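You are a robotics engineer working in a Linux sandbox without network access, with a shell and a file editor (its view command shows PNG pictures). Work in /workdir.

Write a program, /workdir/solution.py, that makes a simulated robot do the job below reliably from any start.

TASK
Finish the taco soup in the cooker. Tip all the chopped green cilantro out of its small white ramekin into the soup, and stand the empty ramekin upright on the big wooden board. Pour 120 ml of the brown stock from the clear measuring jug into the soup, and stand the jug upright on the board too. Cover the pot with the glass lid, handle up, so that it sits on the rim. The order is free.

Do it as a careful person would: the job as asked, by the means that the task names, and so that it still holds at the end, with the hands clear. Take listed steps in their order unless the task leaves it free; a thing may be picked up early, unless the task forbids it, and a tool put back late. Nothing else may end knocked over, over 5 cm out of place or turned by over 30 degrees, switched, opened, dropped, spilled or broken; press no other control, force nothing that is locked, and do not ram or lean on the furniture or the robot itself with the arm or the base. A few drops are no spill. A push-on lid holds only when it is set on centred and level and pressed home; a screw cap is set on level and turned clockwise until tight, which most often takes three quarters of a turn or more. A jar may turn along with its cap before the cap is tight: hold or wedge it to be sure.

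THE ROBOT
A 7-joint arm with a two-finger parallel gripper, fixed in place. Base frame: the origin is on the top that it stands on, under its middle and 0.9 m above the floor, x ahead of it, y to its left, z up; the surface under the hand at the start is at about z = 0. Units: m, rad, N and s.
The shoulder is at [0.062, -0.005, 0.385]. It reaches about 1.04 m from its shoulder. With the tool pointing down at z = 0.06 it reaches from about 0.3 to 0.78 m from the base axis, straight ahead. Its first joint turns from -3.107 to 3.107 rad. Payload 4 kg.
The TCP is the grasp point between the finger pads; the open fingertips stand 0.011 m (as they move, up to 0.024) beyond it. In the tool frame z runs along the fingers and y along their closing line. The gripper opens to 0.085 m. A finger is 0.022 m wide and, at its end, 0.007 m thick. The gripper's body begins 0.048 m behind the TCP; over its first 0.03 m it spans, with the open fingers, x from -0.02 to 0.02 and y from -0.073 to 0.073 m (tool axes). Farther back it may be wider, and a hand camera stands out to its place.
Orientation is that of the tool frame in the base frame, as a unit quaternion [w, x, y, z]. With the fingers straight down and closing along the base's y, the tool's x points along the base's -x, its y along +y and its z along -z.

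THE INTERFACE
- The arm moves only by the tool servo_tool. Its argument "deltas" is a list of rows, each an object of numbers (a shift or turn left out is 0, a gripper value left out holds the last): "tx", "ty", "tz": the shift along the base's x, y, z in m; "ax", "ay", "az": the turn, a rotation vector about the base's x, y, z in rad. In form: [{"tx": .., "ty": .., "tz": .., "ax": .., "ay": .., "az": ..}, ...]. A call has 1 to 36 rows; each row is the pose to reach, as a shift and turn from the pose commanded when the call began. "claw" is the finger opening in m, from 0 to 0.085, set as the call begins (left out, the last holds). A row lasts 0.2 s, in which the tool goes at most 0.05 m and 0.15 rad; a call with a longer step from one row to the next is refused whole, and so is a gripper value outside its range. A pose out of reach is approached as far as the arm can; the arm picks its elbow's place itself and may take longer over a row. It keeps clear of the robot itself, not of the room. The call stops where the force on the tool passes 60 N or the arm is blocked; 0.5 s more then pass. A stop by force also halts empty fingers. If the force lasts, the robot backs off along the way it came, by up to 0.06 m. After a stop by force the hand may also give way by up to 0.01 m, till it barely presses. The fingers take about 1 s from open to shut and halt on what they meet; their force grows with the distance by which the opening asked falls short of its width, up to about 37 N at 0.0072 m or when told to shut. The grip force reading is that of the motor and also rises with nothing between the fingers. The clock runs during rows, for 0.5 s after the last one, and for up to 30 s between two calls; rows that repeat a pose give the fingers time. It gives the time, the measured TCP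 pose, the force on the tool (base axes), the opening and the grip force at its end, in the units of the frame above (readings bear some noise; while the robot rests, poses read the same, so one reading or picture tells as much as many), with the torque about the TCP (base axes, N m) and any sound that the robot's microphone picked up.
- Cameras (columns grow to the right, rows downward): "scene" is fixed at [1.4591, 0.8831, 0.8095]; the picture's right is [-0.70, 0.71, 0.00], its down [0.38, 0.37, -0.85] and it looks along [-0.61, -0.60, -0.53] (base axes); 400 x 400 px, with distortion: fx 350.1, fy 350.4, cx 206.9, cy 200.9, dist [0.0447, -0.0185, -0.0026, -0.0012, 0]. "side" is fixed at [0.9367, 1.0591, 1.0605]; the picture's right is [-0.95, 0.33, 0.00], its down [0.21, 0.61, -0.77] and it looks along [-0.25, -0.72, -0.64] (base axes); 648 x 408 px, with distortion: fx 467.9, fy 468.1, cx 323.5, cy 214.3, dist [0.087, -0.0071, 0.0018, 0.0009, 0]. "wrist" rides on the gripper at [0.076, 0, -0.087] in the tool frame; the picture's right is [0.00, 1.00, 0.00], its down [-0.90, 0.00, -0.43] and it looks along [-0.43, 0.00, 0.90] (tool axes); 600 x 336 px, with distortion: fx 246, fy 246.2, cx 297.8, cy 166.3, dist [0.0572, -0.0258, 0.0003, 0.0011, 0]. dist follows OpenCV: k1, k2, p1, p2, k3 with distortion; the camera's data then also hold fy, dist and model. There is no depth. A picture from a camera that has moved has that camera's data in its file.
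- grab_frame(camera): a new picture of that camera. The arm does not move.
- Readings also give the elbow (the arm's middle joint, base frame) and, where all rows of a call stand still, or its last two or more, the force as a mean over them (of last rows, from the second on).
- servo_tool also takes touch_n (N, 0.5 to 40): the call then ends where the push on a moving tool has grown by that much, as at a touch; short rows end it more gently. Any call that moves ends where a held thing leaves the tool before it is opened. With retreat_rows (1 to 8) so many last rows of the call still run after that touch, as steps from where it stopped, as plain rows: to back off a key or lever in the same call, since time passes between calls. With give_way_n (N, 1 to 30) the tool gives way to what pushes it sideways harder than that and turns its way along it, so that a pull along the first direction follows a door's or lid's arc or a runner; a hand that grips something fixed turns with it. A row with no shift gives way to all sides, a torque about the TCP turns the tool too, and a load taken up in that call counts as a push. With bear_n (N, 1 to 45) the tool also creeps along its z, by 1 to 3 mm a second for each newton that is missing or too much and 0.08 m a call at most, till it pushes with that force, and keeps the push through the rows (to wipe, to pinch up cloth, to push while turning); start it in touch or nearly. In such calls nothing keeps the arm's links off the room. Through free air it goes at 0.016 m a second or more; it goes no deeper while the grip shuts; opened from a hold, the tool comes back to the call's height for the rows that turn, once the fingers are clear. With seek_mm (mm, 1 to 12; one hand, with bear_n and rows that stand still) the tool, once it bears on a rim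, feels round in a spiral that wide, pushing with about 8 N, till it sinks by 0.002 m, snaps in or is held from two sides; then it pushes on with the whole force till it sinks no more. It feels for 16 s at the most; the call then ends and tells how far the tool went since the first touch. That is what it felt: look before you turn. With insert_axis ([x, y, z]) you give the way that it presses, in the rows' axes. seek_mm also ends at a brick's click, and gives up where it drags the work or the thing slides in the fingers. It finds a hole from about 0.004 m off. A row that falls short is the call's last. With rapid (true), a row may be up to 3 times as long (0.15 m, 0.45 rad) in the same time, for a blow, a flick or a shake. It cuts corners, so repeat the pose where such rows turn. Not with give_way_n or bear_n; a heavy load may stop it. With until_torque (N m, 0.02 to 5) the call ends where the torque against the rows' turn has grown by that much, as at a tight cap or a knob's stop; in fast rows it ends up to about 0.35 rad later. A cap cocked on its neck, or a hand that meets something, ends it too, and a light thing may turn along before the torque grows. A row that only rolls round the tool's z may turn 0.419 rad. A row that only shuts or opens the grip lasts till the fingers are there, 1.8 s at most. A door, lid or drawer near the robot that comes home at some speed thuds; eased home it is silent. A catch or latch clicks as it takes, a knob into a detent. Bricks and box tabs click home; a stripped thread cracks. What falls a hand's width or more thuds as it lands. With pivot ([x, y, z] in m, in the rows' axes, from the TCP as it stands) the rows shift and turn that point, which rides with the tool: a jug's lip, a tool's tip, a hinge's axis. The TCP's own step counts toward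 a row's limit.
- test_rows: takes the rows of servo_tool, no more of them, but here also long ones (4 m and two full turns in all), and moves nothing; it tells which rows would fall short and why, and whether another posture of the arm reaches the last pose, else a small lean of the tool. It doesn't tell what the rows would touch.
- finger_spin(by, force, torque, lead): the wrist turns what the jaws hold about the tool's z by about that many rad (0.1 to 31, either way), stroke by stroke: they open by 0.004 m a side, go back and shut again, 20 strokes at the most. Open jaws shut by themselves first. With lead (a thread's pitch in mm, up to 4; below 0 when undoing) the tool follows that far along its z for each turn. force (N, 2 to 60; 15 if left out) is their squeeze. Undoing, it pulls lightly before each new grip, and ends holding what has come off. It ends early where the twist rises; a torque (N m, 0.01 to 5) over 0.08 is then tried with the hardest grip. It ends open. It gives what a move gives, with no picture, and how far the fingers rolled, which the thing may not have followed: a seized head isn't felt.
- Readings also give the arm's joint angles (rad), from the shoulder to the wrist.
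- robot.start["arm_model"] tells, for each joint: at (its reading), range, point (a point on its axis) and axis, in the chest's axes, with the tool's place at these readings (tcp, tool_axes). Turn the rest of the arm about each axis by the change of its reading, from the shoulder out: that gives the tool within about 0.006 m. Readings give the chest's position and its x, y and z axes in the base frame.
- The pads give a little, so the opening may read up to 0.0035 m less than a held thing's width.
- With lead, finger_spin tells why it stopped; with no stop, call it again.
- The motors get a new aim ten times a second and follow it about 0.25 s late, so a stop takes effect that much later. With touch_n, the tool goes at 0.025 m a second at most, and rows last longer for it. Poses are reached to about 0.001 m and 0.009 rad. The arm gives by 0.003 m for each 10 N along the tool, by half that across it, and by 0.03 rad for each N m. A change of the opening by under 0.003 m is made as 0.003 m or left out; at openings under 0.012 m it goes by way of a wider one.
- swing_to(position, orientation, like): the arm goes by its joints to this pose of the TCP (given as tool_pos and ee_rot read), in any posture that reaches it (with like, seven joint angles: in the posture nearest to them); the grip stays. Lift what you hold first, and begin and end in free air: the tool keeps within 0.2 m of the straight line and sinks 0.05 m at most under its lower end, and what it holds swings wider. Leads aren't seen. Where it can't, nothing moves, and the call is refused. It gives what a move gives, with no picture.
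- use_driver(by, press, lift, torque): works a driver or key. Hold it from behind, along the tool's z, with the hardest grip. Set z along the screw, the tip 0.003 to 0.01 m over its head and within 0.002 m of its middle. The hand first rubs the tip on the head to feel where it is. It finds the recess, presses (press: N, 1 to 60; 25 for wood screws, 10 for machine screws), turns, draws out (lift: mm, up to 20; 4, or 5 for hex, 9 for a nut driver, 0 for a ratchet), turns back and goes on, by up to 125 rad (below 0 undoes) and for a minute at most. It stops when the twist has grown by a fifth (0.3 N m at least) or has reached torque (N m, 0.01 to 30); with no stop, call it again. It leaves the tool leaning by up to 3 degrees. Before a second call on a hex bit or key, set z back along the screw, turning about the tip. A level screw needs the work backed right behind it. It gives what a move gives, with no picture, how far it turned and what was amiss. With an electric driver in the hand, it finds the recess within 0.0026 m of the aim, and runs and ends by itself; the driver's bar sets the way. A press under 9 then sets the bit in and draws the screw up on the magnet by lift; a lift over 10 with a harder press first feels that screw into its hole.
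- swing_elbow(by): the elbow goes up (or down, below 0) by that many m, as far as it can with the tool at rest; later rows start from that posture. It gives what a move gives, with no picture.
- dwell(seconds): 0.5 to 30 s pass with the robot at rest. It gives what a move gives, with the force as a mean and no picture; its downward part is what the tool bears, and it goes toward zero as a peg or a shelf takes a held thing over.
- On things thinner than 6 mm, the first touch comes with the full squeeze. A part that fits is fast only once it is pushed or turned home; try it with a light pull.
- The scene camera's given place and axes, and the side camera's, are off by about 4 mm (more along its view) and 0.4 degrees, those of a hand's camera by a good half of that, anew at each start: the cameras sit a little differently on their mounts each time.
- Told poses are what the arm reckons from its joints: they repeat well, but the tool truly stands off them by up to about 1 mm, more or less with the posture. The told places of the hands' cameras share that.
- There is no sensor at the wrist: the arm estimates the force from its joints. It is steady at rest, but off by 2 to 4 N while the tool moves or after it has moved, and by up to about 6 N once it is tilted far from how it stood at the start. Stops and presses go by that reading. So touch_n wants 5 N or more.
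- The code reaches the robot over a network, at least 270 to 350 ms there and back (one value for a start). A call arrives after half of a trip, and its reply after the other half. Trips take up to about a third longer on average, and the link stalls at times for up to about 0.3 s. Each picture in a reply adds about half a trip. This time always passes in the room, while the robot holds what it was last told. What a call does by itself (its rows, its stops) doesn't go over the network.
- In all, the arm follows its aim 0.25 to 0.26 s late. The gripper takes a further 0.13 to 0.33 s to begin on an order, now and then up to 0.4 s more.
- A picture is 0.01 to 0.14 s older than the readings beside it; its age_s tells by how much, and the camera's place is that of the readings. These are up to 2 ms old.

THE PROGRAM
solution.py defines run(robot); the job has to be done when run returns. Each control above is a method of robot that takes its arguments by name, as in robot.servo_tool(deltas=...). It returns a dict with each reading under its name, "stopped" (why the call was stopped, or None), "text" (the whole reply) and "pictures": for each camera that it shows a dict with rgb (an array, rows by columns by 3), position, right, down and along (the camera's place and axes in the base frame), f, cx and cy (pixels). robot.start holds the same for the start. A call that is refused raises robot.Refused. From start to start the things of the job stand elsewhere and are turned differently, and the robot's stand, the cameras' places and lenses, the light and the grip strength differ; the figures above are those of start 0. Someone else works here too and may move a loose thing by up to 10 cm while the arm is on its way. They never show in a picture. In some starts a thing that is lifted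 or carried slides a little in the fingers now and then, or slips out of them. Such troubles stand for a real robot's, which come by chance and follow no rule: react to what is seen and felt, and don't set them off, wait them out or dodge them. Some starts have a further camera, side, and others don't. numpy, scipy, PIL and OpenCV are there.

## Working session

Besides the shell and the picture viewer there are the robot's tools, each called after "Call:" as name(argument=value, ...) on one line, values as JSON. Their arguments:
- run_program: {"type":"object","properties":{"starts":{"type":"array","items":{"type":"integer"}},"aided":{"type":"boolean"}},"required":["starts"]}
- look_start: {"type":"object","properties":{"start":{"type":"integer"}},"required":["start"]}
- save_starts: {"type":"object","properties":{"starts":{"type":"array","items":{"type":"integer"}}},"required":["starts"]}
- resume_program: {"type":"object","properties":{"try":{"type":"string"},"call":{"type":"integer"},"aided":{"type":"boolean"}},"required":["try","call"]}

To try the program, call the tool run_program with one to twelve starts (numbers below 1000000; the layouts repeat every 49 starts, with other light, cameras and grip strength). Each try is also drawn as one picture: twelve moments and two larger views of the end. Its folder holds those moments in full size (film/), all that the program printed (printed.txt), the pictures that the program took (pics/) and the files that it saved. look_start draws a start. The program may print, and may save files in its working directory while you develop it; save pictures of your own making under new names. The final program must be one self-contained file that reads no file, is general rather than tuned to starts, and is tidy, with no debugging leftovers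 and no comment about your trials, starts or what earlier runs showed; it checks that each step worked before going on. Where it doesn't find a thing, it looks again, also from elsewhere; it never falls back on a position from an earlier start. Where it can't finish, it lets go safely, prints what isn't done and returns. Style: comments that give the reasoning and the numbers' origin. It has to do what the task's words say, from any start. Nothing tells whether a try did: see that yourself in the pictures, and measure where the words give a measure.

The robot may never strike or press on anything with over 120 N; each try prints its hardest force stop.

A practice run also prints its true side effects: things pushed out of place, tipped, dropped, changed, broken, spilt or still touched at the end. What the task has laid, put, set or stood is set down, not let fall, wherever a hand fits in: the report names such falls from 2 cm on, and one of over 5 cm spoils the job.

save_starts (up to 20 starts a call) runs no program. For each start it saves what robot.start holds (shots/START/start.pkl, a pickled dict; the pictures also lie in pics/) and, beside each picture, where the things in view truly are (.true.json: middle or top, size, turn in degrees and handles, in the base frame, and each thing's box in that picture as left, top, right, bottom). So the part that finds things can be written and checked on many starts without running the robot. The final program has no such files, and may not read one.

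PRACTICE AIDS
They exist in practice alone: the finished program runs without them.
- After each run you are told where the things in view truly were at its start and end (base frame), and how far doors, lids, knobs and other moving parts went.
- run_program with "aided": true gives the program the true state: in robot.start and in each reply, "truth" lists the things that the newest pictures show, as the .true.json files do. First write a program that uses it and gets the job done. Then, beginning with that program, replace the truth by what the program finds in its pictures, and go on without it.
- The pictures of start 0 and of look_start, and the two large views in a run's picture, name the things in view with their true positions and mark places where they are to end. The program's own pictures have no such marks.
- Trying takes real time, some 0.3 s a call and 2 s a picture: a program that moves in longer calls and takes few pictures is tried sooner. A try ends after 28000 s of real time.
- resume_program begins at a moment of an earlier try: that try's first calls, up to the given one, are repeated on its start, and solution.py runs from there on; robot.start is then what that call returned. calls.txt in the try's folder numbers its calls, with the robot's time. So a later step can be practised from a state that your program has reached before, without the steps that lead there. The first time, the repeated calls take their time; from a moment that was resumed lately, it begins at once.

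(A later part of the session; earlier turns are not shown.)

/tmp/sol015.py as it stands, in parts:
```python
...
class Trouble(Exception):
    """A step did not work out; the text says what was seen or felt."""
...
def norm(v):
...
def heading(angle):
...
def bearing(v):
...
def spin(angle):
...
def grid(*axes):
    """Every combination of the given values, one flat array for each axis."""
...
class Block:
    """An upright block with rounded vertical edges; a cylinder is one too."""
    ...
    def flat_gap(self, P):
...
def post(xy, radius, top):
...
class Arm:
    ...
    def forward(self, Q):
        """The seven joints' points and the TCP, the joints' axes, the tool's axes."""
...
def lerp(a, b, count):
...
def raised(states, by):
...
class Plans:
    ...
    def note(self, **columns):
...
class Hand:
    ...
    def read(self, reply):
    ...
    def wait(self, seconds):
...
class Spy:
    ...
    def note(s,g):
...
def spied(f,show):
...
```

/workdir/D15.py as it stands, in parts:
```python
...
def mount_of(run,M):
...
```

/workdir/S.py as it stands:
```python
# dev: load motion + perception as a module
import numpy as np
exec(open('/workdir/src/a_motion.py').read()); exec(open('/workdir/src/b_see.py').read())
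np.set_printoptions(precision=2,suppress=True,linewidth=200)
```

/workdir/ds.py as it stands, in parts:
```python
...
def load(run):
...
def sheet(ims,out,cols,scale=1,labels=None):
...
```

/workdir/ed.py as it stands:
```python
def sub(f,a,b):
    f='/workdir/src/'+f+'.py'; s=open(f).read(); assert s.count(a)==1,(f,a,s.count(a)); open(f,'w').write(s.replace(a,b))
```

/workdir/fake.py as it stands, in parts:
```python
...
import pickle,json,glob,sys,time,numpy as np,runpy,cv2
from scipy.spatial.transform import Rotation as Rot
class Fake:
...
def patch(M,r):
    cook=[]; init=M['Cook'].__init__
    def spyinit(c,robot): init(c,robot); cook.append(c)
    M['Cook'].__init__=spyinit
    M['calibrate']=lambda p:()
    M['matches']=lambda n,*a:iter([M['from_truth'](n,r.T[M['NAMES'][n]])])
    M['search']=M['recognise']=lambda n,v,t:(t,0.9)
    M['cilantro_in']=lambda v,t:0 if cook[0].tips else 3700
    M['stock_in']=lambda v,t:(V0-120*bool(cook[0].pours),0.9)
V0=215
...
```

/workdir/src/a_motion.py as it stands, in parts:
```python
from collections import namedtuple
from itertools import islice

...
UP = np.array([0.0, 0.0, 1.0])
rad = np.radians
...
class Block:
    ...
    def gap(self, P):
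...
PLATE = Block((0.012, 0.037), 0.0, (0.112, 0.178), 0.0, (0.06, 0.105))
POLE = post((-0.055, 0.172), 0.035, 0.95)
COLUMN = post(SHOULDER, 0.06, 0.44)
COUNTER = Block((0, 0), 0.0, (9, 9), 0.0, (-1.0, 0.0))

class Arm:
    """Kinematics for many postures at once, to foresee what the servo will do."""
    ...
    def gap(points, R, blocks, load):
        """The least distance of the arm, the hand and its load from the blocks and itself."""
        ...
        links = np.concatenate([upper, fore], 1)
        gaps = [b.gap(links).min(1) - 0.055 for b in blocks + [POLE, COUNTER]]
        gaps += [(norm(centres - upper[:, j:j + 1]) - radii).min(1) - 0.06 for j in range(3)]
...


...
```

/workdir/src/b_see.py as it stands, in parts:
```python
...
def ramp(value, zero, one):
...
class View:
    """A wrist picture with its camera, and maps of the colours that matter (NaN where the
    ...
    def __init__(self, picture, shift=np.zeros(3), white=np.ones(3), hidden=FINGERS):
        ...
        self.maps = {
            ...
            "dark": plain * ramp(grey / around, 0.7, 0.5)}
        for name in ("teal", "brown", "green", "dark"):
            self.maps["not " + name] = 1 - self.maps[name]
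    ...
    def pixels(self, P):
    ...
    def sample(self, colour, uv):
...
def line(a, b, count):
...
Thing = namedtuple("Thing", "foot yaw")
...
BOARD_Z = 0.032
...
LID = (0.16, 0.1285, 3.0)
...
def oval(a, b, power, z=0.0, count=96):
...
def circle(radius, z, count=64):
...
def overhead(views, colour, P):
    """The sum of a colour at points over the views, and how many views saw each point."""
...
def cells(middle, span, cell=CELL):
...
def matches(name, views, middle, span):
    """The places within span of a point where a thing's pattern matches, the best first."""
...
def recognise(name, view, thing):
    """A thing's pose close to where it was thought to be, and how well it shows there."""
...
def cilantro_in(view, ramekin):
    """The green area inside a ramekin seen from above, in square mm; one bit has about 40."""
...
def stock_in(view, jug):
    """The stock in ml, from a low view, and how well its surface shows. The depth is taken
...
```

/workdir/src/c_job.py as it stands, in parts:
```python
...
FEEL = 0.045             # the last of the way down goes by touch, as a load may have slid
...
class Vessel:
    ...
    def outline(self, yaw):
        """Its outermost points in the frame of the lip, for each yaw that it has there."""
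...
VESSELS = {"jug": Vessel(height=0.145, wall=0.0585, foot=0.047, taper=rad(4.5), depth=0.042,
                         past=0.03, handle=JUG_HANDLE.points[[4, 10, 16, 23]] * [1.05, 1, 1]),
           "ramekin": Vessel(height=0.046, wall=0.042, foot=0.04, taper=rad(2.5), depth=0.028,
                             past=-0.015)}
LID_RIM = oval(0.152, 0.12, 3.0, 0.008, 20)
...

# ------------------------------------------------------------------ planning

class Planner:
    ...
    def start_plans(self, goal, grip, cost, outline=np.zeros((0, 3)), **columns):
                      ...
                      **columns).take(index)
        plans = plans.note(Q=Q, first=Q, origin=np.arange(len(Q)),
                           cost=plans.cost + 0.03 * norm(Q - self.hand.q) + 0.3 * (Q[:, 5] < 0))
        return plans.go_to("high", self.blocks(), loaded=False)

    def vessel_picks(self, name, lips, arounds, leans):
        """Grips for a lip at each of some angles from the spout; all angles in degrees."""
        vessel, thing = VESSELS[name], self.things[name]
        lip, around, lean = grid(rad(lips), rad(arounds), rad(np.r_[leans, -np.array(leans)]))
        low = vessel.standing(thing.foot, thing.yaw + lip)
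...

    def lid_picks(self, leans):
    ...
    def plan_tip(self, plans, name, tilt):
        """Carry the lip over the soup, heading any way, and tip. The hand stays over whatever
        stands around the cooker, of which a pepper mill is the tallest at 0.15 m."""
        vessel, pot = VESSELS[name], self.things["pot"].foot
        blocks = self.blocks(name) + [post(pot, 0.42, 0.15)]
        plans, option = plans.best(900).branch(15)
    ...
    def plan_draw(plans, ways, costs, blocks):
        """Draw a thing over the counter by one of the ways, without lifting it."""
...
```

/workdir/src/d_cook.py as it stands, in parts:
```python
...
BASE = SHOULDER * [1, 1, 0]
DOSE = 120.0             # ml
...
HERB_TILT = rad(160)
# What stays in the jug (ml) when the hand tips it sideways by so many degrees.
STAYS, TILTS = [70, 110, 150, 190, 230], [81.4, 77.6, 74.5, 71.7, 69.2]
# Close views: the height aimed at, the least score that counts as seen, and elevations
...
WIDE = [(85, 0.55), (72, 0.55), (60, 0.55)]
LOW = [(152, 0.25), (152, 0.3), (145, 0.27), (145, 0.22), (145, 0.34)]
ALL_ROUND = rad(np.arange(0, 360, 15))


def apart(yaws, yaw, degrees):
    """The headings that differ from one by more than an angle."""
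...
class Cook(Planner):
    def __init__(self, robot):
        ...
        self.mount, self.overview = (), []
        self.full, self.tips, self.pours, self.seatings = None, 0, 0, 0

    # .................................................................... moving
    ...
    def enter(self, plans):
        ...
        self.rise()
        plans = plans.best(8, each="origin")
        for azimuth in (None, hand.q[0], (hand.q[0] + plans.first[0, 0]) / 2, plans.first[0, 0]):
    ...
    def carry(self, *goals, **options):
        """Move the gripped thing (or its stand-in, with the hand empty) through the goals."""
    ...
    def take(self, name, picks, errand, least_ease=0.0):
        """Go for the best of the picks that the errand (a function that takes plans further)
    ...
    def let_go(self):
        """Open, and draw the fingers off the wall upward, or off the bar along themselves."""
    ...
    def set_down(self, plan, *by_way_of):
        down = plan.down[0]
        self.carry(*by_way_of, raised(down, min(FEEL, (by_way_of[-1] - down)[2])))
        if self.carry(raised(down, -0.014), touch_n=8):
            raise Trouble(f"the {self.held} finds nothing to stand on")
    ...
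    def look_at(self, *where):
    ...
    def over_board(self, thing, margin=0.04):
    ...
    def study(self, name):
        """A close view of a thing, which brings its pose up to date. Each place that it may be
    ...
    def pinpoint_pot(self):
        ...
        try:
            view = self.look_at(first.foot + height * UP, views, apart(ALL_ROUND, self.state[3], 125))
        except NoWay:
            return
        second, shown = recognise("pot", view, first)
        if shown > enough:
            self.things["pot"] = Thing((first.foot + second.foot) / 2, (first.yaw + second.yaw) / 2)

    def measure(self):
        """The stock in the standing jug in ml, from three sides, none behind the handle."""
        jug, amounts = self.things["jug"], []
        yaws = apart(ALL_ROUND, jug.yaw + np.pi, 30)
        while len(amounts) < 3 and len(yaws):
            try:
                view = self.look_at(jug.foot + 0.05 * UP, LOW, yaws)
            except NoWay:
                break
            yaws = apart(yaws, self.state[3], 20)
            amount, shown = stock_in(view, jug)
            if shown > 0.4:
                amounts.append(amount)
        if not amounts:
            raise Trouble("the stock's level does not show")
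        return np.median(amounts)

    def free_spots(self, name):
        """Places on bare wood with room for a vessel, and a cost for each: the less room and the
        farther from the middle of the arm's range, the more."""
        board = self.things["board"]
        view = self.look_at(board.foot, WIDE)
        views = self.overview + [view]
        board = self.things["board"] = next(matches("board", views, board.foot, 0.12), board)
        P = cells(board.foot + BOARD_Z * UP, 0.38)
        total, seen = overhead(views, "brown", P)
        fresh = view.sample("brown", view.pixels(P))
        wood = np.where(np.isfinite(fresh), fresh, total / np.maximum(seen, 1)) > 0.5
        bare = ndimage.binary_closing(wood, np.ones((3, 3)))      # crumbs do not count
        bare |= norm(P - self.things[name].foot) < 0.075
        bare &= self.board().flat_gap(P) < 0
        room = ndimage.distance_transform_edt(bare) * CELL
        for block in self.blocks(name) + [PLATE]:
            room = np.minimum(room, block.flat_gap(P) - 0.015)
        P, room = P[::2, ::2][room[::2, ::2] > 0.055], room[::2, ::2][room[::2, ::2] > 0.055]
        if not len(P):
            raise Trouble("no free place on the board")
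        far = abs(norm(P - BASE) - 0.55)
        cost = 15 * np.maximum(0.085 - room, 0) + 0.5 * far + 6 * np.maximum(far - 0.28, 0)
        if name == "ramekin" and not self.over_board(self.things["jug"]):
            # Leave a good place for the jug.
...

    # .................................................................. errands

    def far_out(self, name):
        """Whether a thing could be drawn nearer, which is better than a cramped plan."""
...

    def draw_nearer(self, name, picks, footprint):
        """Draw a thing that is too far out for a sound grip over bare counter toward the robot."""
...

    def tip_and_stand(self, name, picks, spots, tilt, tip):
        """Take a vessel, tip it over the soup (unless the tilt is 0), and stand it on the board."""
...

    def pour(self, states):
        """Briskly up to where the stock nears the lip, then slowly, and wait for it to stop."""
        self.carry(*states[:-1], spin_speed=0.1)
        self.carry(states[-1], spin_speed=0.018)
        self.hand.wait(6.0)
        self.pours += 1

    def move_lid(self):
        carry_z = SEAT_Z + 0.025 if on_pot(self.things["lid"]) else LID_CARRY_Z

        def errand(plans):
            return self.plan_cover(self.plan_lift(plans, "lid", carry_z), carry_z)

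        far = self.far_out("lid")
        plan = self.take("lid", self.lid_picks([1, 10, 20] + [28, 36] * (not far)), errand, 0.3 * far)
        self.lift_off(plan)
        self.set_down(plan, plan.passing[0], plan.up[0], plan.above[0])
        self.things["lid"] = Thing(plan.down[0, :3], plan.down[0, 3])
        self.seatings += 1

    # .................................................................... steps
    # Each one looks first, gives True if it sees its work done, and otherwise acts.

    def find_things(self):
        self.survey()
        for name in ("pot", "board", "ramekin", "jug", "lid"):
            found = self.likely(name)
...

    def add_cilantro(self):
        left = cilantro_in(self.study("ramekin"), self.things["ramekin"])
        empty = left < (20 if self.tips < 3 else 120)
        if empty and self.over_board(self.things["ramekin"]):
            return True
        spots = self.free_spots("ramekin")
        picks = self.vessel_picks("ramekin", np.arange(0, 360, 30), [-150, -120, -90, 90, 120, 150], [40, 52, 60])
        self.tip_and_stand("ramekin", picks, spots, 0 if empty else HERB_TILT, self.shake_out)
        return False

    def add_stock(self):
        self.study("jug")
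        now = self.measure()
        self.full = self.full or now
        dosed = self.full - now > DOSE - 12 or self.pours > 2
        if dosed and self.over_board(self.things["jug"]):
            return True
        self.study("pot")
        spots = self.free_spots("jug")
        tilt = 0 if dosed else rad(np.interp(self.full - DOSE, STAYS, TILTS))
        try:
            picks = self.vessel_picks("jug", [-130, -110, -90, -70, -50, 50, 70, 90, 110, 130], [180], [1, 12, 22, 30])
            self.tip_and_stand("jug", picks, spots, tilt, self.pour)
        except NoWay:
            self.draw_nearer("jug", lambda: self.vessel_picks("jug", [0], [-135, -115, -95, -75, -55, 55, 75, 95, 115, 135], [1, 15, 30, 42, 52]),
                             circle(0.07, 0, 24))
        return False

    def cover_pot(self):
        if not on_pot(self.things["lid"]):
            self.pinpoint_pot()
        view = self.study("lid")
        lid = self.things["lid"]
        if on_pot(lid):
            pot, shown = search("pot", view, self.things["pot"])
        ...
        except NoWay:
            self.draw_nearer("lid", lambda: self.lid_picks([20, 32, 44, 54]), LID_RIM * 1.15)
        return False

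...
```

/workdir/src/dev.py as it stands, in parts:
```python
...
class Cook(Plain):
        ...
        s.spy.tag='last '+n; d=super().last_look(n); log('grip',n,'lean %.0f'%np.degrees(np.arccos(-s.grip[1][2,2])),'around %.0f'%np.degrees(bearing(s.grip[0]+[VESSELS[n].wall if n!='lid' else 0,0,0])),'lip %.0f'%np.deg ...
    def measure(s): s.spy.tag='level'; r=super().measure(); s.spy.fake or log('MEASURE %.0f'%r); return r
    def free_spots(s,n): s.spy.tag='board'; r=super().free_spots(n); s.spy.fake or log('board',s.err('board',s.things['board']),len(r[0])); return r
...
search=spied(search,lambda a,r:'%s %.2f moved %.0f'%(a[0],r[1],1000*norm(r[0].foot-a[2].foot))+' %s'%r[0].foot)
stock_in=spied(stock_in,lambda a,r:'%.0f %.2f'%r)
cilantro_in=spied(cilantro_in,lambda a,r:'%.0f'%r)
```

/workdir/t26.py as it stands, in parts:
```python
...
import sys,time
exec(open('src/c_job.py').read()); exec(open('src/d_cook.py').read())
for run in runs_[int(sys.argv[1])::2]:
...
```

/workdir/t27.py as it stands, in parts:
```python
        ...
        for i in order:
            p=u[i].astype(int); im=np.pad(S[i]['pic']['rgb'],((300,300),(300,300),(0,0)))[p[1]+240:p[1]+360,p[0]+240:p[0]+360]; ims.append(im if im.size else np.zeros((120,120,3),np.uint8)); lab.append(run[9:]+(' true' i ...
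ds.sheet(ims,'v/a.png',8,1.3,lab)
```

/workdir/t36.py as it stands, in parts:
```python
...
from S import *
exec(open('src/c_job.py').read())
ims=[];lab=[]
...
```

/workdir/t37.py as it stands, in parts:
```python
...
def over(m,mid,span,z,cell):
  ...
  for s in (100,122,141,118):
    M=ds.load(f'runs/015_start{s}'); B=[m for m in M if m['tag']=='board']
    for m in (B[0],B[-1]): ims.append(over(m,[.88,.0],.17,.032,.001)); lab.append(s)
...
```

```bash
cd /workdir && cat > t45.py <<'E'
from S import *
import pickle,glob,re
arm=Arm(pickle.load(open('shots/0/start.pkl','rb')))
Q=set()
for f in glob.glob('runs/01[345]_start*/log.txt'):
    for l in open(f):
        if 'refused' in l: Q.add(tuple(np.round([float(x) for x in re.findall(r'\[([^]]*)\]',l)[-1].split()],1))+(f[5:17],))
Q=sorted(Q); names=[q[-1] for q in Q]; Q=np.array([q[:-1] for q in Q]+[[1.28,.2,0,1.2,0,1.74,0]]); names.append('OK')
P,_,R=arm.forward(Q)
for q,p,n in zip(Q,P,names):
    pts=np.vstack([line(p[1],p[3],12),line(p[3],p[5],12),line(p[5],p[7],12)]); d=norm(pts[:,:2]-[-0.055,0.172]); i=d.argmin()
    print(n,q[:4],'elbow',p[3],'nearest',pts[i],'%.3f'%d[i])
E
python3 t45.py; python3 - <<'E'
import cv2,glob,numpy as np,json
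best=[]
for n in range(49):
    for f in glob.glob(f'/workdir/shots/{n}/pics/*_s*.png'):
        c=json.load(open(f[:-4]+'.json')); d=np.array([-0.055,0.172,0.95])-c['position']; z=d@c['along']; u=c['cx']+c['f']*(d@c['right'])/z; v=c['cy']+c['f']*(d@c['down'])/z
        im=cv2.imread(f)
        if 30<u<im.shape[1]-30 and v>5: best.append((round(v),round(u),f))
best.sort(reverse=True); print(best[:6])
E
```

```text
014_start2/l [-1.5 -0.2 -0.6  1.6] elbow [0.05 0.09 0.8 ] nearest [0.05 0.09 0.8 ] 0.133
014_start20/ [-1.5 -0.2 -0.6  1.6] elbow [0.05 0.09 0.8 ] nearest [0.05 0.09 0.8 ] 0.133
014_start25/ [-1.5 -0.2 -0.6  1.6] elbow [0.05 0.09 0.8 ] nearest [0.05 0.09 0.8 ] 0.133
014_start2/l [-1.4 -0.2 -0.   1.6] elbow [0.04 0.08 0.8 ] nearest [0.04 0.08 0.8 ] 0.131
014_start20/ [-1.4 -0.2 -0.   1.6] elbow [0.04 0.08 0.8 ] nearest [0.04 0.08 0.8 ] 0.131
014_start25/ [-1.4 -0.2 -0.   1.6] elbow [0.04 0.08 0.8 ] nearest [0.04 0.08 0.8 ] 0.131
014_start2/l [-0.7 -0.2 -0.   1.6] elbow [-0.01  0.05  0.8 ] nearest [-0.01  0.05  0.8 ] 0.131
014_start20/ [-0.7 -0.2 -0.   1.6] elbow [-0.01  0.05  0.8 ] nearest [-0.01  0.05  0.8 ] 0.131
014_start25/ [-0.7 -0.2 -0.   1.6] elbow [-0.01  0.05  0.8 ] nearest [-0.01  0.05  0.8 ] 0.131
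014_start2/l [-0.6 -0.2  0.6  1.6] elbow [-0.01  0.04  0.8 ] nearest [-0.01  0.04  0.8 ] 0.140
014_start20/ [-0.6 -0.2  0.6  1.6] elbow [-0.01  0.04  0.8 ] nearest [-0.01  0.04  0.8 ] 0.140
015_start124 [-0.5 -0.2 -0.6  2. ] elbow [-0.02  0.04  0.8 ] nearest [-0.02  0.04  0.8 ] 0.140
015_start124 [-0.3 -0.3  0.   1.8] elbow [-0.06  0.03  0.79] nearest [-0.06  0.03  0.79] 0.140
014_start0/l [ 0.5 -0.2 -0.6  1.6] elbow [-0.01 -0.05  0.8 ] nearest [0.06 0.11 0.82] 0.132
014_start10/ [ 0.5 -0.2 -0.6  1.6] elbow [-0.01 -0.05  0.8 ] nearest [0.06 0.11 0.82] 0.132
014_start17/ [ 0.5 -0.2 -0.6  1.6] elbow [-0.01 -0.05  0.8 ] nearest [0.06 0.11 0.82] 0.132
014_start21/ [ 0.5 -0.2 -0.6  1.6] elbow [-0.01 -0.05  0.8 ] nearest [0.06 0.11 0.82] 0.132
014_start7/l [ 0.5 -0.2 -0.6  1.6] elbow [-0.01 -0.05  0.8 ] nearest [0.06 0.11 0.82] 0.132
015_start113 [ 0.8  0.8 -0.2  0.6] elbow [0.27 0.21 0.68] nearest [0.1  0.04 0.44] 0.208
015_start103 [ 1.2  0.2 -0.5  1.7] elbow [0.09 0.07 0.8 ] nearest [0.07 0.21 0.76] 0.131
015_start98/ [ 1.3  0.2 -0.4  1.5] elbow [0.09 0.08 0.8 ] nearest [0.07 0.19 0.79] 0.126
014_start7/l [ 1.3  0.2 -0.4  1.6] elbow [0.09 0.08 0.8 ] nearest [0.07 0.19 0.77] 0.125
015_start98/ [ 1.3  0.2 -0.3  1.5] elbow [0.09 0.08 0.8 ] nearest [0.08 0.19 0.78] 0.138
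015_start98/ [ 1.3  0.2 -0.3  1.5] elbow [0.09 0.08 0.8 ] nearest [0.08 0.19 0.78] 0.138
015_start98/ [ 1.3  0.2 -0.3  1.5] elbow [0.09 0.08 0.8 ] nearest [0.08 0.19 0.78] 0.138
015_start98/ [1.3 0.2 0.  1.2] elbow [0.09 0.08 0.8 ] nearest [0.1  0.13 0.81] 0.161
014_start7/l [ 1.4  0.1 -0.   1.7] elbow [0.07 0.04 0.8 ] nearest [0.09 0.15 0.78] 0.145
014_start14/ [ 1.4  0.3 -0.3  1.4] elbow [0.09 0.12 0.79] nearest [0.07 0.2  0.78] 0.133
015_start103 [ 1.5  0.1 -0.   1.7] elbow [0.07 0.04 0.8 ] nearest [0.07 0.15 0.78] 0.130
014_start21/ [1.5 0.2 0.1 1.6] elbow [0.07 0.08 0.8 ] nearest [0.08 0.14 0.78] 0.139
014_start3/l [1.5 0.2 0.1 1.6] elbow [0.07 0.08 0.8 ] nearest [0.08 0.14 0.78] 0.139
014_start10/ [1.5 0.2 0.1 1.7] elbow [0.07 0.08 0.8 ] nearest [0.08 0.16 0.77] 0.139
014_start7/l [ 1.5  0.3 -0.3  1.5] elbow [0.07 0.12 0.79] nearest [0.05 0.2  0.77] 0.112
OK [1.28 0.2  0.   1.2 ] elbow [0.09 0.08 0.8 ] nearest [0.1  0.13 0.81] 0.164
[(44, 363, '/workdir/shots/2/pics/000_scene.png'), (26, 359, '/workdir/shots/4/pics/000_scene.png'), (20, 65, '/workdir/shots/3/pics/000_scene.png'), (8, 61, '/workdir/shots/31/pics/000_scene.png')]
```

```bash
cd /workdir && for r in runs/015_start* runs/016* ; do echo ${r#runs/} $(grep -E "cilantro_in" $r/log.txt | awk '{print $2}' | tr '\n' ' ') $(grep -m1 "grip ramekin" $r/log.txt | cut -c13-48); done
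```

```text
015_start100 3782 37 38 41 lean 52 around 127 lip -90 shift [-
015_start103 3684 116 105 55 lean 52 around 157 lip 0 shift [-1.
015_start113 3704 54 53 54 lean 52 around -157 lip 150 shift [
015_start118 3719 210 159 116 lean 52 around 127 lip -90 shift [-
015_start122 3719 64 58 72 lean 52 around 127 lip -120 shift [
015_start123 3623 0 lean 52 around -127 lip 90 shift [-
015_start124 3757 88 90 82 lean 52 around -157 lip 0 shift [-1
015_start127 3740 0 lean 52 around -127 lip 120 shift [
015_start130 3860 0 lean 60 around -159 lip 120 shift [
015_start141 3772 0 lean 52 around 127 lip -90 shift [
015_start98 3805 0 lean 52 around 127 lip -90 shift [-
015_start99 3712 0 lean 52 around -157 lip 90 shift [-
016_start118grep: runs/016_start118/log.txt: No such file or directory
grep: runs/016_start118/log.txt: No such file or directory
```

```bash
cd /workdir && cp src/d_cook.py src/d_cook_015.py && python3 - <<'E'
from ed import sub
# pole head
sub('a_motion','''POLE = post((-0.055, 0.172), 0.035, 0.95)
''','''POLE = post((-0.055, 0.172), 0.035, 0.95)
POLE_HEAD = Block(POLE.xy, 0.0, (0.09, 0.09), 0.09, (0.76, 1.2))   # with a swing's margin
''')
sub('a_motion','blocks + [POLE, COUNTER]]','blocks + [POLE, POLE_HEAD, COUNTER]]')
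sub('c_job','''        plans = plans.note(Q=Q, first=Q, origin=np.arange(len(Q)),
''','''        plans = plans.note(Q=Q, first=Q, origin=np.arange(len(Q)),
                           family=np.round(Q[:, :3] / 0.25) @ [1, 30, 900],
''')
sub('c_job','''the tallest at 0.15 m."""''','''the tallest at 0.18 m."""''')
sub('c_job','post(pot, 0.42, 0.15)','post(pot, 0.42, 0.18)')
sub('d_cook','plans = plans.best(8, each="origin")','plans = plans.best(8, each="family")')
sub('d_cook','''STAYS, TILTS = [70, 110, 150, 190, 230], [81.4, 77.6, 74.5, 71.7, 69.2]''','''STAYS, TILTS = [70, 110, 150, 190, 230], [81.4, 78.5, 76.0, 73.6, 71.3]''')
sub('d_cook',', (145, 0.22), (145, 0.34)]',', (145, 0.22)]')
sub('d_cook','''        self.full, self.tips, self.pours, self.seatings = None, 0, 0, 0
''','''        self.tips = self.seatings = 0
        self.full, self.tilts = [], []     # readings of the untouched stock; finished pours
        self.pouring = False               # whether any stock may have left the jug
''')
sub('d_cook','''        down = plan.down[0]
        self.carry(*by_way_of, raised(down, min(FEEL, (by_way_of[-1] - down)[2])))
''','''        """The lid is lowered slowly all the way: braking it would make the shoulder sag."""
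        down = plan.down[0]
        self.carry(*by_way_of, *([] if self.held == "lid" else [raised(down, FEEL)]))
''')
s=open('src/d_cook.py').read()
i,j=s.index('    def measure(self)'),s.index('    # .................................................................. errands')
s=s[:i]+'''    def measure(self):
        """Readings of the stock in the standing jug in ml: from three sides, or five if they
        differ, with neither its handle nor another thing in the line of sight to its foot."""
        jug, amounts = self.things["jug"], []
        yaws = apart(ALL_ROUND, jug.yaw + np.pi, 30)
        sight = jug.foot + lerp(0.05 * heading(yaws), 0.25 * heading(yaws) + 0.14 * UP, 10)
        yaws = yaws[np.min([b.gap(sight) for b in self.blocks("jug")], (0, 2)) > 0.015]
        while len(yaws) and len(amounts) < (5 if amounts and np.ptp(amounts) > 12 else 3):
            try:
                view = self.look_at(jug.foot + 0.05 * UP, LOW, yaws)
            except NoWay:
                break
            yaws = apart(yaws, self.state[3], 10)
            amount, shown = stock_in(view, jug)
            if shown > 0.45:
                amounts.append(amount)
        return amounts

    def wide_views(self, middle):
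        """Two views of a place, the second turned to show what the fingers hide in the first."""
        views = [self.look_at(middle, WIDE)]
        with suppress(NoWay):
            views.append(self.look_at(middle, WIDE, apart(ALL_ROUND, self.state[3], 35)))
        return views

    def shows(self, colour, views, P):
        """Where a colour shows in all the views that see a point; the survey fills the rest."""
        fresh = np.fmin.reduce([view.sample(colour, view.pixels(P)) for view in views])
        total, seen = overhead(self.overview, colour, P)
        return np.where(np.isfinite(fresh), fresh, total / np.maximum(seen, 1)) > 0.7

    def free_spots(self, name):
        """Places on bare wood with room for a vessel, and a cost for each: the less room, the
        nearer to a crumb and the farther from the middle of the arm's range, the more."""
        board, foot = self.things["board"], VESSELS[name].foot
        views = self.wide_views(board.foot)
        board = next(matches("board", self.overview + views, board.foot, 0.12), board)
        self.things["board"] = board
        P = cells(board.foot + BOARD_Z * UP, 0.38, FINE)
        own = norm(P - self.things[name].foot) < 0.075
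        bare = (self.shows("brown", views, P) | own) & (self.board().flat_gap(P) < 0.005)
        room, clean = (FINE * ndimage.distance_transform_edt(free) - foot
                       for free in (bare, self.shows("even", views, P) | own))
        for block in self.blocks(name) + [PLATE]:
            room = np.minimum(room, block.flat_gap(P) - foot - 0.02)
        P, room, clean = (a[::2, ::2][room[::2, ::2] > 0.006] for a in (P, room, clean))
        if not len(P):
            raise Trouble("no free place on the board")
        far = abs(norm(P - BASE) - 0.55)
        cost = (15 * np.maximum(0.035 - room, 0) + 0.6 * ramp(clean, 0.008, 0.0)
                + 0.5 * far + 6 * np.maximum(far - 0.28, 0))
        if name == "ramekin" and not self.over_board(self.things["jug"]):
            # Leave a good place for the jug, which is 7 mm wider and needs room for the hand.
            for_jug = np.flatnonzero(room > 0.013)[::3]
            crowding = np.maximum(0.135 - cdist(P, P[for_jug]), 0)
            cost += np.min(cost[for_jug] + 45 * crowding, 1, initial=9.0)
        left, keep = np.argsort(cost), []
        while len(left) and len(keep) < 30:
            keep.append(left[0])
            left = left[norm(P[left] - P[left[0]]) > 0.025]
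        return P[keep], cost[keep] - cost.min()

    def free_ways(self, name, outline):
        """Ways to draw a thing with this outline to within 0.7 m of the shoulder, and a cost for
        each: the nearer it passes to loose things or to the counter's edge, the more."""
        foot = self.things[name].foot
        reach, swerve = grid([0.6, 0.64, 0.68], rad(np.arange(-15, 16, 1.5)))
        ways = BASE + reach[:, None] * heading(bearing(foot - BASE) + swerve) - foot
        middle = foot + ways.mean(0)
        P = cells(middle, 0.38, FINE)
        labels, _ = ndimage.label(~self.shows("pale", self.wide_views(middle), P))
        vast = np.bincount(labels.ravel())[labels] * FINE ** 2 > 0.03     # the floor, the board
        loose = P[(labels > 0) & ~vast & (outline.flat_gap(P) > 0.006)][::3]
        passing = [outline.flat_gap(loose - steps[:, None]).min(initial=1.0)
                   for steps in lerp(0 * ways, ways, 10)]
        inland = cdist(foot + ways, P[(labels > 0) & vast][::9]).min(1, initial=1.0)
        costs = (60 * np.clip(0.02 - np.array(passing), 0, 0.04)
                 + 30 * np.maximum(0.11 - inland, 0) + norm(ways))
        best = np.argsort(costs)[:8]
        return ways[best], costs[best]

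'''+s[j:]
i,j=s.index('    def draw_nearer('),s.index('    def tip_and_stand(')
s=s[:i]+'''    def draw_nearer(self, name, picks, outline, hover):
        """Draw a thing that is too far out for a sound grip toward the robot, hovering just over
        the counter as far as the shoulder bears it."""
        if not self.far_out(name):
            raise Trouble(f"the arm finds no way to carry the {name}")
        foot, yaw = self.things[name]
        ways, blocks = self.free_ways(name, outline), self.blocks(name) + [self.board()]
        plan = self.take(name, picks(), lambda plans: self.plan_draw(plans, *ways, blocks))
        low, down = plan.low[0], plan.down[0]
        self.carry(raised(low + 0.15 * (down - low), hover), raised(down, hover), speed=0.015)
        self.carry(raised(down, -0.004), touch_n=8)
        self.let_go()
        self.things[name] = Thing(foot + (down - low)[:3], yaw)

'''+s[j:]
i,j=s.index('    def pour('),s.index('    def move_lid(')
s=s[:i]+'''    def pour(self, states):
        """Briskly up to where the stock nears the lip, then slowly, and wait for it to stop."""
        self.carry(*states[:-1], spin_speed=0.1)
        self.pouring = True
        self.carry(states[-1], spin_speed=0.018)
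        self.hand.wait(6.0)
        self.tilts.append(states[-1][4])

    def next_tilt(self, amounts):
        """The tilt for the next pour, given the stock that shows now; 0 for none."""
        if not self.pouring:
            self.full += amounts
        if not self.full:
            return 0.0
        if not self.tilts:
            return rad(np.interp(np.median(self.full) - DOSE, STAYS, TILTS))
        if not amounts:     # the tilt alone doses to about 6 ml, which is as good as a reading
            return 0.0
        self.short = DOSE - np.median(self.full) + np.median(amounts)
        if self.short < 12 or len(self.tilts) > 3:
            return 0.0
        # The same tilt again gives 6 ml more, and each further degree 16 ml. A lot is missing
        # only if the jug has shifted in the fingers, which a new grip mends by itself.
        return self.tilts[-1] + rad(np.interp(self.short, [12, 22, 40, 50], [0, 0.6, 0.6, 0]))

'''+s[j:]
i,j=s.index('    def add_cilantro('),s.index('    def cover_pot(')
s=s[:i]+'''    def add_cilantro(self):
        # A full ramekin shows 3700 square mm. Single bits cling to it however it is shaken, so
        # it is tipped again for three of them or more, and after that only for seven.
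        left = cilantro_in(self.study("ramekin"), self.things["ramekin"])
        empty = left < (100 if self.tips < 2 else 260)
        if empty and self.over_board(self.things["ramekin"]):
            return True
        spots = self.free_spots("ramekin")
        picks = self.vessel_picks("ramekin", np.arange(0, 360, 30), either_way(90, 120, 150),
                                  [40, 52, 60])
        self.tip_and_stand("ramekin", picks, spots, 0 if empty else HERB_TILT, self.shake_out)
        return False

    def add_stock(self):
        self.study("jug")
        tilt, jug = self.next_tilt(self.measure()), self.things["jug"]
        if not tilt and self.over_board(jug):
            if not self.tilts:
                raise Trouble("the stock's level does not show")
            return True
        self.study("pot")
        spots = self.free_spots("jug")
        try:
            # The pinch is opposite the lip, so that the pads take the load square on.
            picks = self.vessel_picks("jug", either_way(50, 70, 90, 110, 130), [180],
                                      [1, 12, 22, 30])
            self.tip_and_stand("jug", picks, spots, tilt, self.pour)
        except NoWay:
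            arounds, leans = either_way(55, 75, 95, 115, 135), [1, 15, 30, 42, 52]
            self.draw_nearer("jug", lambda: self.vessel_picks("jug", [0], arounds, leans),
                             post(jug.foot, 0.06, 0.0), 0.002)
        return False

'''+s[j:]
open('src/d_cook.py','w').write(s)
sub('d_cook','''            self.draw_nearer("lid", lambda: self.lid_picks([20, 32, 44, 54]), LID_RIM * 1.15)''','''            self.draw_nearer("lid", lambda: self.lid_picks([20, 32, 44, 54]),
                             Block(*lid, LID[:2], 0.09, None), 0.012)''')
sub('d_cook','''        self.pouring = False ''','''        self.short = 0.0                   # ml, as last seen after a pour
        self.pouring = False ''')
sub('d_cook','''        try:
            view = self.look_at(first.foot + height * UP, views, apart(ALL_ROUND, self.state[3], 125))
        except NoWay:
            return
        second, shown = recognise("pot", view, first)
        if shown > enough:
            self.things["pot"] = Thing((first.foot + second.foot) / 2, (first.yaw + second.yaw) / 2)
''','''        with suppress(NoWay):
            yaws = apart(ALL_ROUND, self.state[3], 125)
            view = self.look_at(first.foot + height * UP, views, yaws)
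            second, shown = recognise("pot", view, first)
            if shown > enough:
                self.things["pot"] = Thing(*[(a + b) / 2 for a, b in zip(first, second)])
''')
sub('d_cook','''ALL_ROUND = rad(np.arange(0, 360, 15))
''','''ALL_ROUND = rad(np.arange(0, 360, 15))
FINE = 0.0025            # a pixel of a wide view, on the counter
''')
sub('c_job','''# ------------------------------------------------------------------ planning
''','''def either_way(*angles):
    return np.r_[angles, -np.array(angles)]


# ------------------------------------------------------------------ planning
''')
sub('c_job','rad(np.r_[leans, -np.array(leans)])','rad(either_way(*leans))')
sub('a_motion','from itertools','from contextlib import suppress\nfrom itertools')
sub('a_motion','from scipy.spatial.transform','from scipy.spatial.distance import cdist\nfrom scipy.spatial.transform')
sub('b_see','''        for name in ("teal", "brown", "green", "dark"):''','''        warm = (r - b) / bright      # a crumb or a stem differs from the wood by a tenth or more
        specks = abs(warm - ndimage.median_filter(warm, 7)) / np.maximum(warm, 0.1)
        self.maps["even"] = ramp(specks, 0.12, 0.07)
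        for name in ("teal", "brown", "green", "dark"):''')
sub('dev',"log('MEASURE %.0f'%r)","log('MEASURE',np.round(r))")
sub('dev',"stock_in=spied(stock_in,lambda a,r:'%.0f %.2f'%r)\n","")
E
sed -i 's/cook\[0\].pours/cook[0].tilts/' fake.py
cat > t46.py <<'E'
# free_spots / free_ways on recorded pictures
import ds,glob,time
from S import *
from D15 import mount_of
exec(open('src/c_job.py').read()); exec(open('src/d_cook.py').read())
from t37 import over
ims=[];lab=[]
for s in (100,118,122,99,123,124, 103,113,124,127,130,141):
    run=f'runs/015_start{s}'; M=ds.load(run); mount=mount_of(run,M); way=len(ims)>=6
    m=[m for m in M if m['tag']==('way' if way else 'board')][0]
    c=Cook.__new__(Cook); c.things={k:Thing(*v) for k,v in m['things'].items()}; t0=time.time(); c.overview=[View(x['pic'],*mount) for x in M[:5]]; t1=time.time()
    c.wide_views=lambda mid:[View(m['pic'],*mount)]
    if not way:
        P,cost=c.free_spots('ramekin'); c.things['ramekin']=Thing(P[0],0); P2,cost2=c.free_spots('jug'); mid=c.things['board'].foot
    else:
        n='lid' if norm(m['things']['lid'][0])>0.7 else 'jug'; t=c.things[n]; W,cost=c.free_ways(n,Block(*t,LID[:2],.09,None) if n=='lid' else post(t.foot,.06,0)); mid=t.foot*.85
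    im=over(m,mid,.36,0 if way else .032,.002); px=lambda p:(int((mid[1]-p[1]+.36)/.002),int((mid[0]-p[0]+.36)/.002))
    if way:
        for w in (W[0],W[0]/2): cv2.polylines(im,[np.int32([px(p) for p in t.foot+w+(oval(*LID) if n=='lid' else circle(.05,0))@spin(t.yaw).T])],True,(255,0,0))
    else:
        cv2.circle(im,px(P[0]),20,(0,0,255)); cv2.circle(im,px(P2[0]),24,(255,0,0))
        for p,k in zip(P,cost): cv2.putText(im,'%.0f'%(10*k),px(p),0,.3,(0,0,200))
    print(s,'%.2f %.2f'%((t1-t0)/5,time.time()-t1),cost[:6]); ims.append(im); lab.append(s)
ds.sheet(ims,'v/a.png',4,1,lab)
E
python3 t46.py
```

```text
100 0.16 4.68 [0.   0.   0.13 0.16 0.22 0.22]
118 0.17 4.76 [0.   0.05 0.05 0.1  0.15 0.15]
122 0.17 4.96 [0.   0.   0.01 0.08 0.1  0.13]
99 0.17 4.40 [0. 0. 0. 0. 0. 0.]
123 0.17 4.61 [0.   0.   0.   0.01 0.01 0.01]
124 0.17 4.65 [0.   0.   0.   0.01 0.01 0.01]
103 0.17 0.40 [0.2  0.2  0.2  0.24 0.24 0.68]
113 0.16 0.38 [0.23 0.23 0.24 0.27 0.27 0.28]
124 0.17 0.40 [0.22 0.25 0.26 0.29 0.37 0.39]
127 0.16 0.37 [0.17 0.17 0.17 0.18 0.21 0.21]
130 0.16 0.38 [0.69 0.73 0.78 0.79 0.83 0.87]
141 0.16 0.38 [0.24 0.24 0.28 0.28 0.29 0.29]
```

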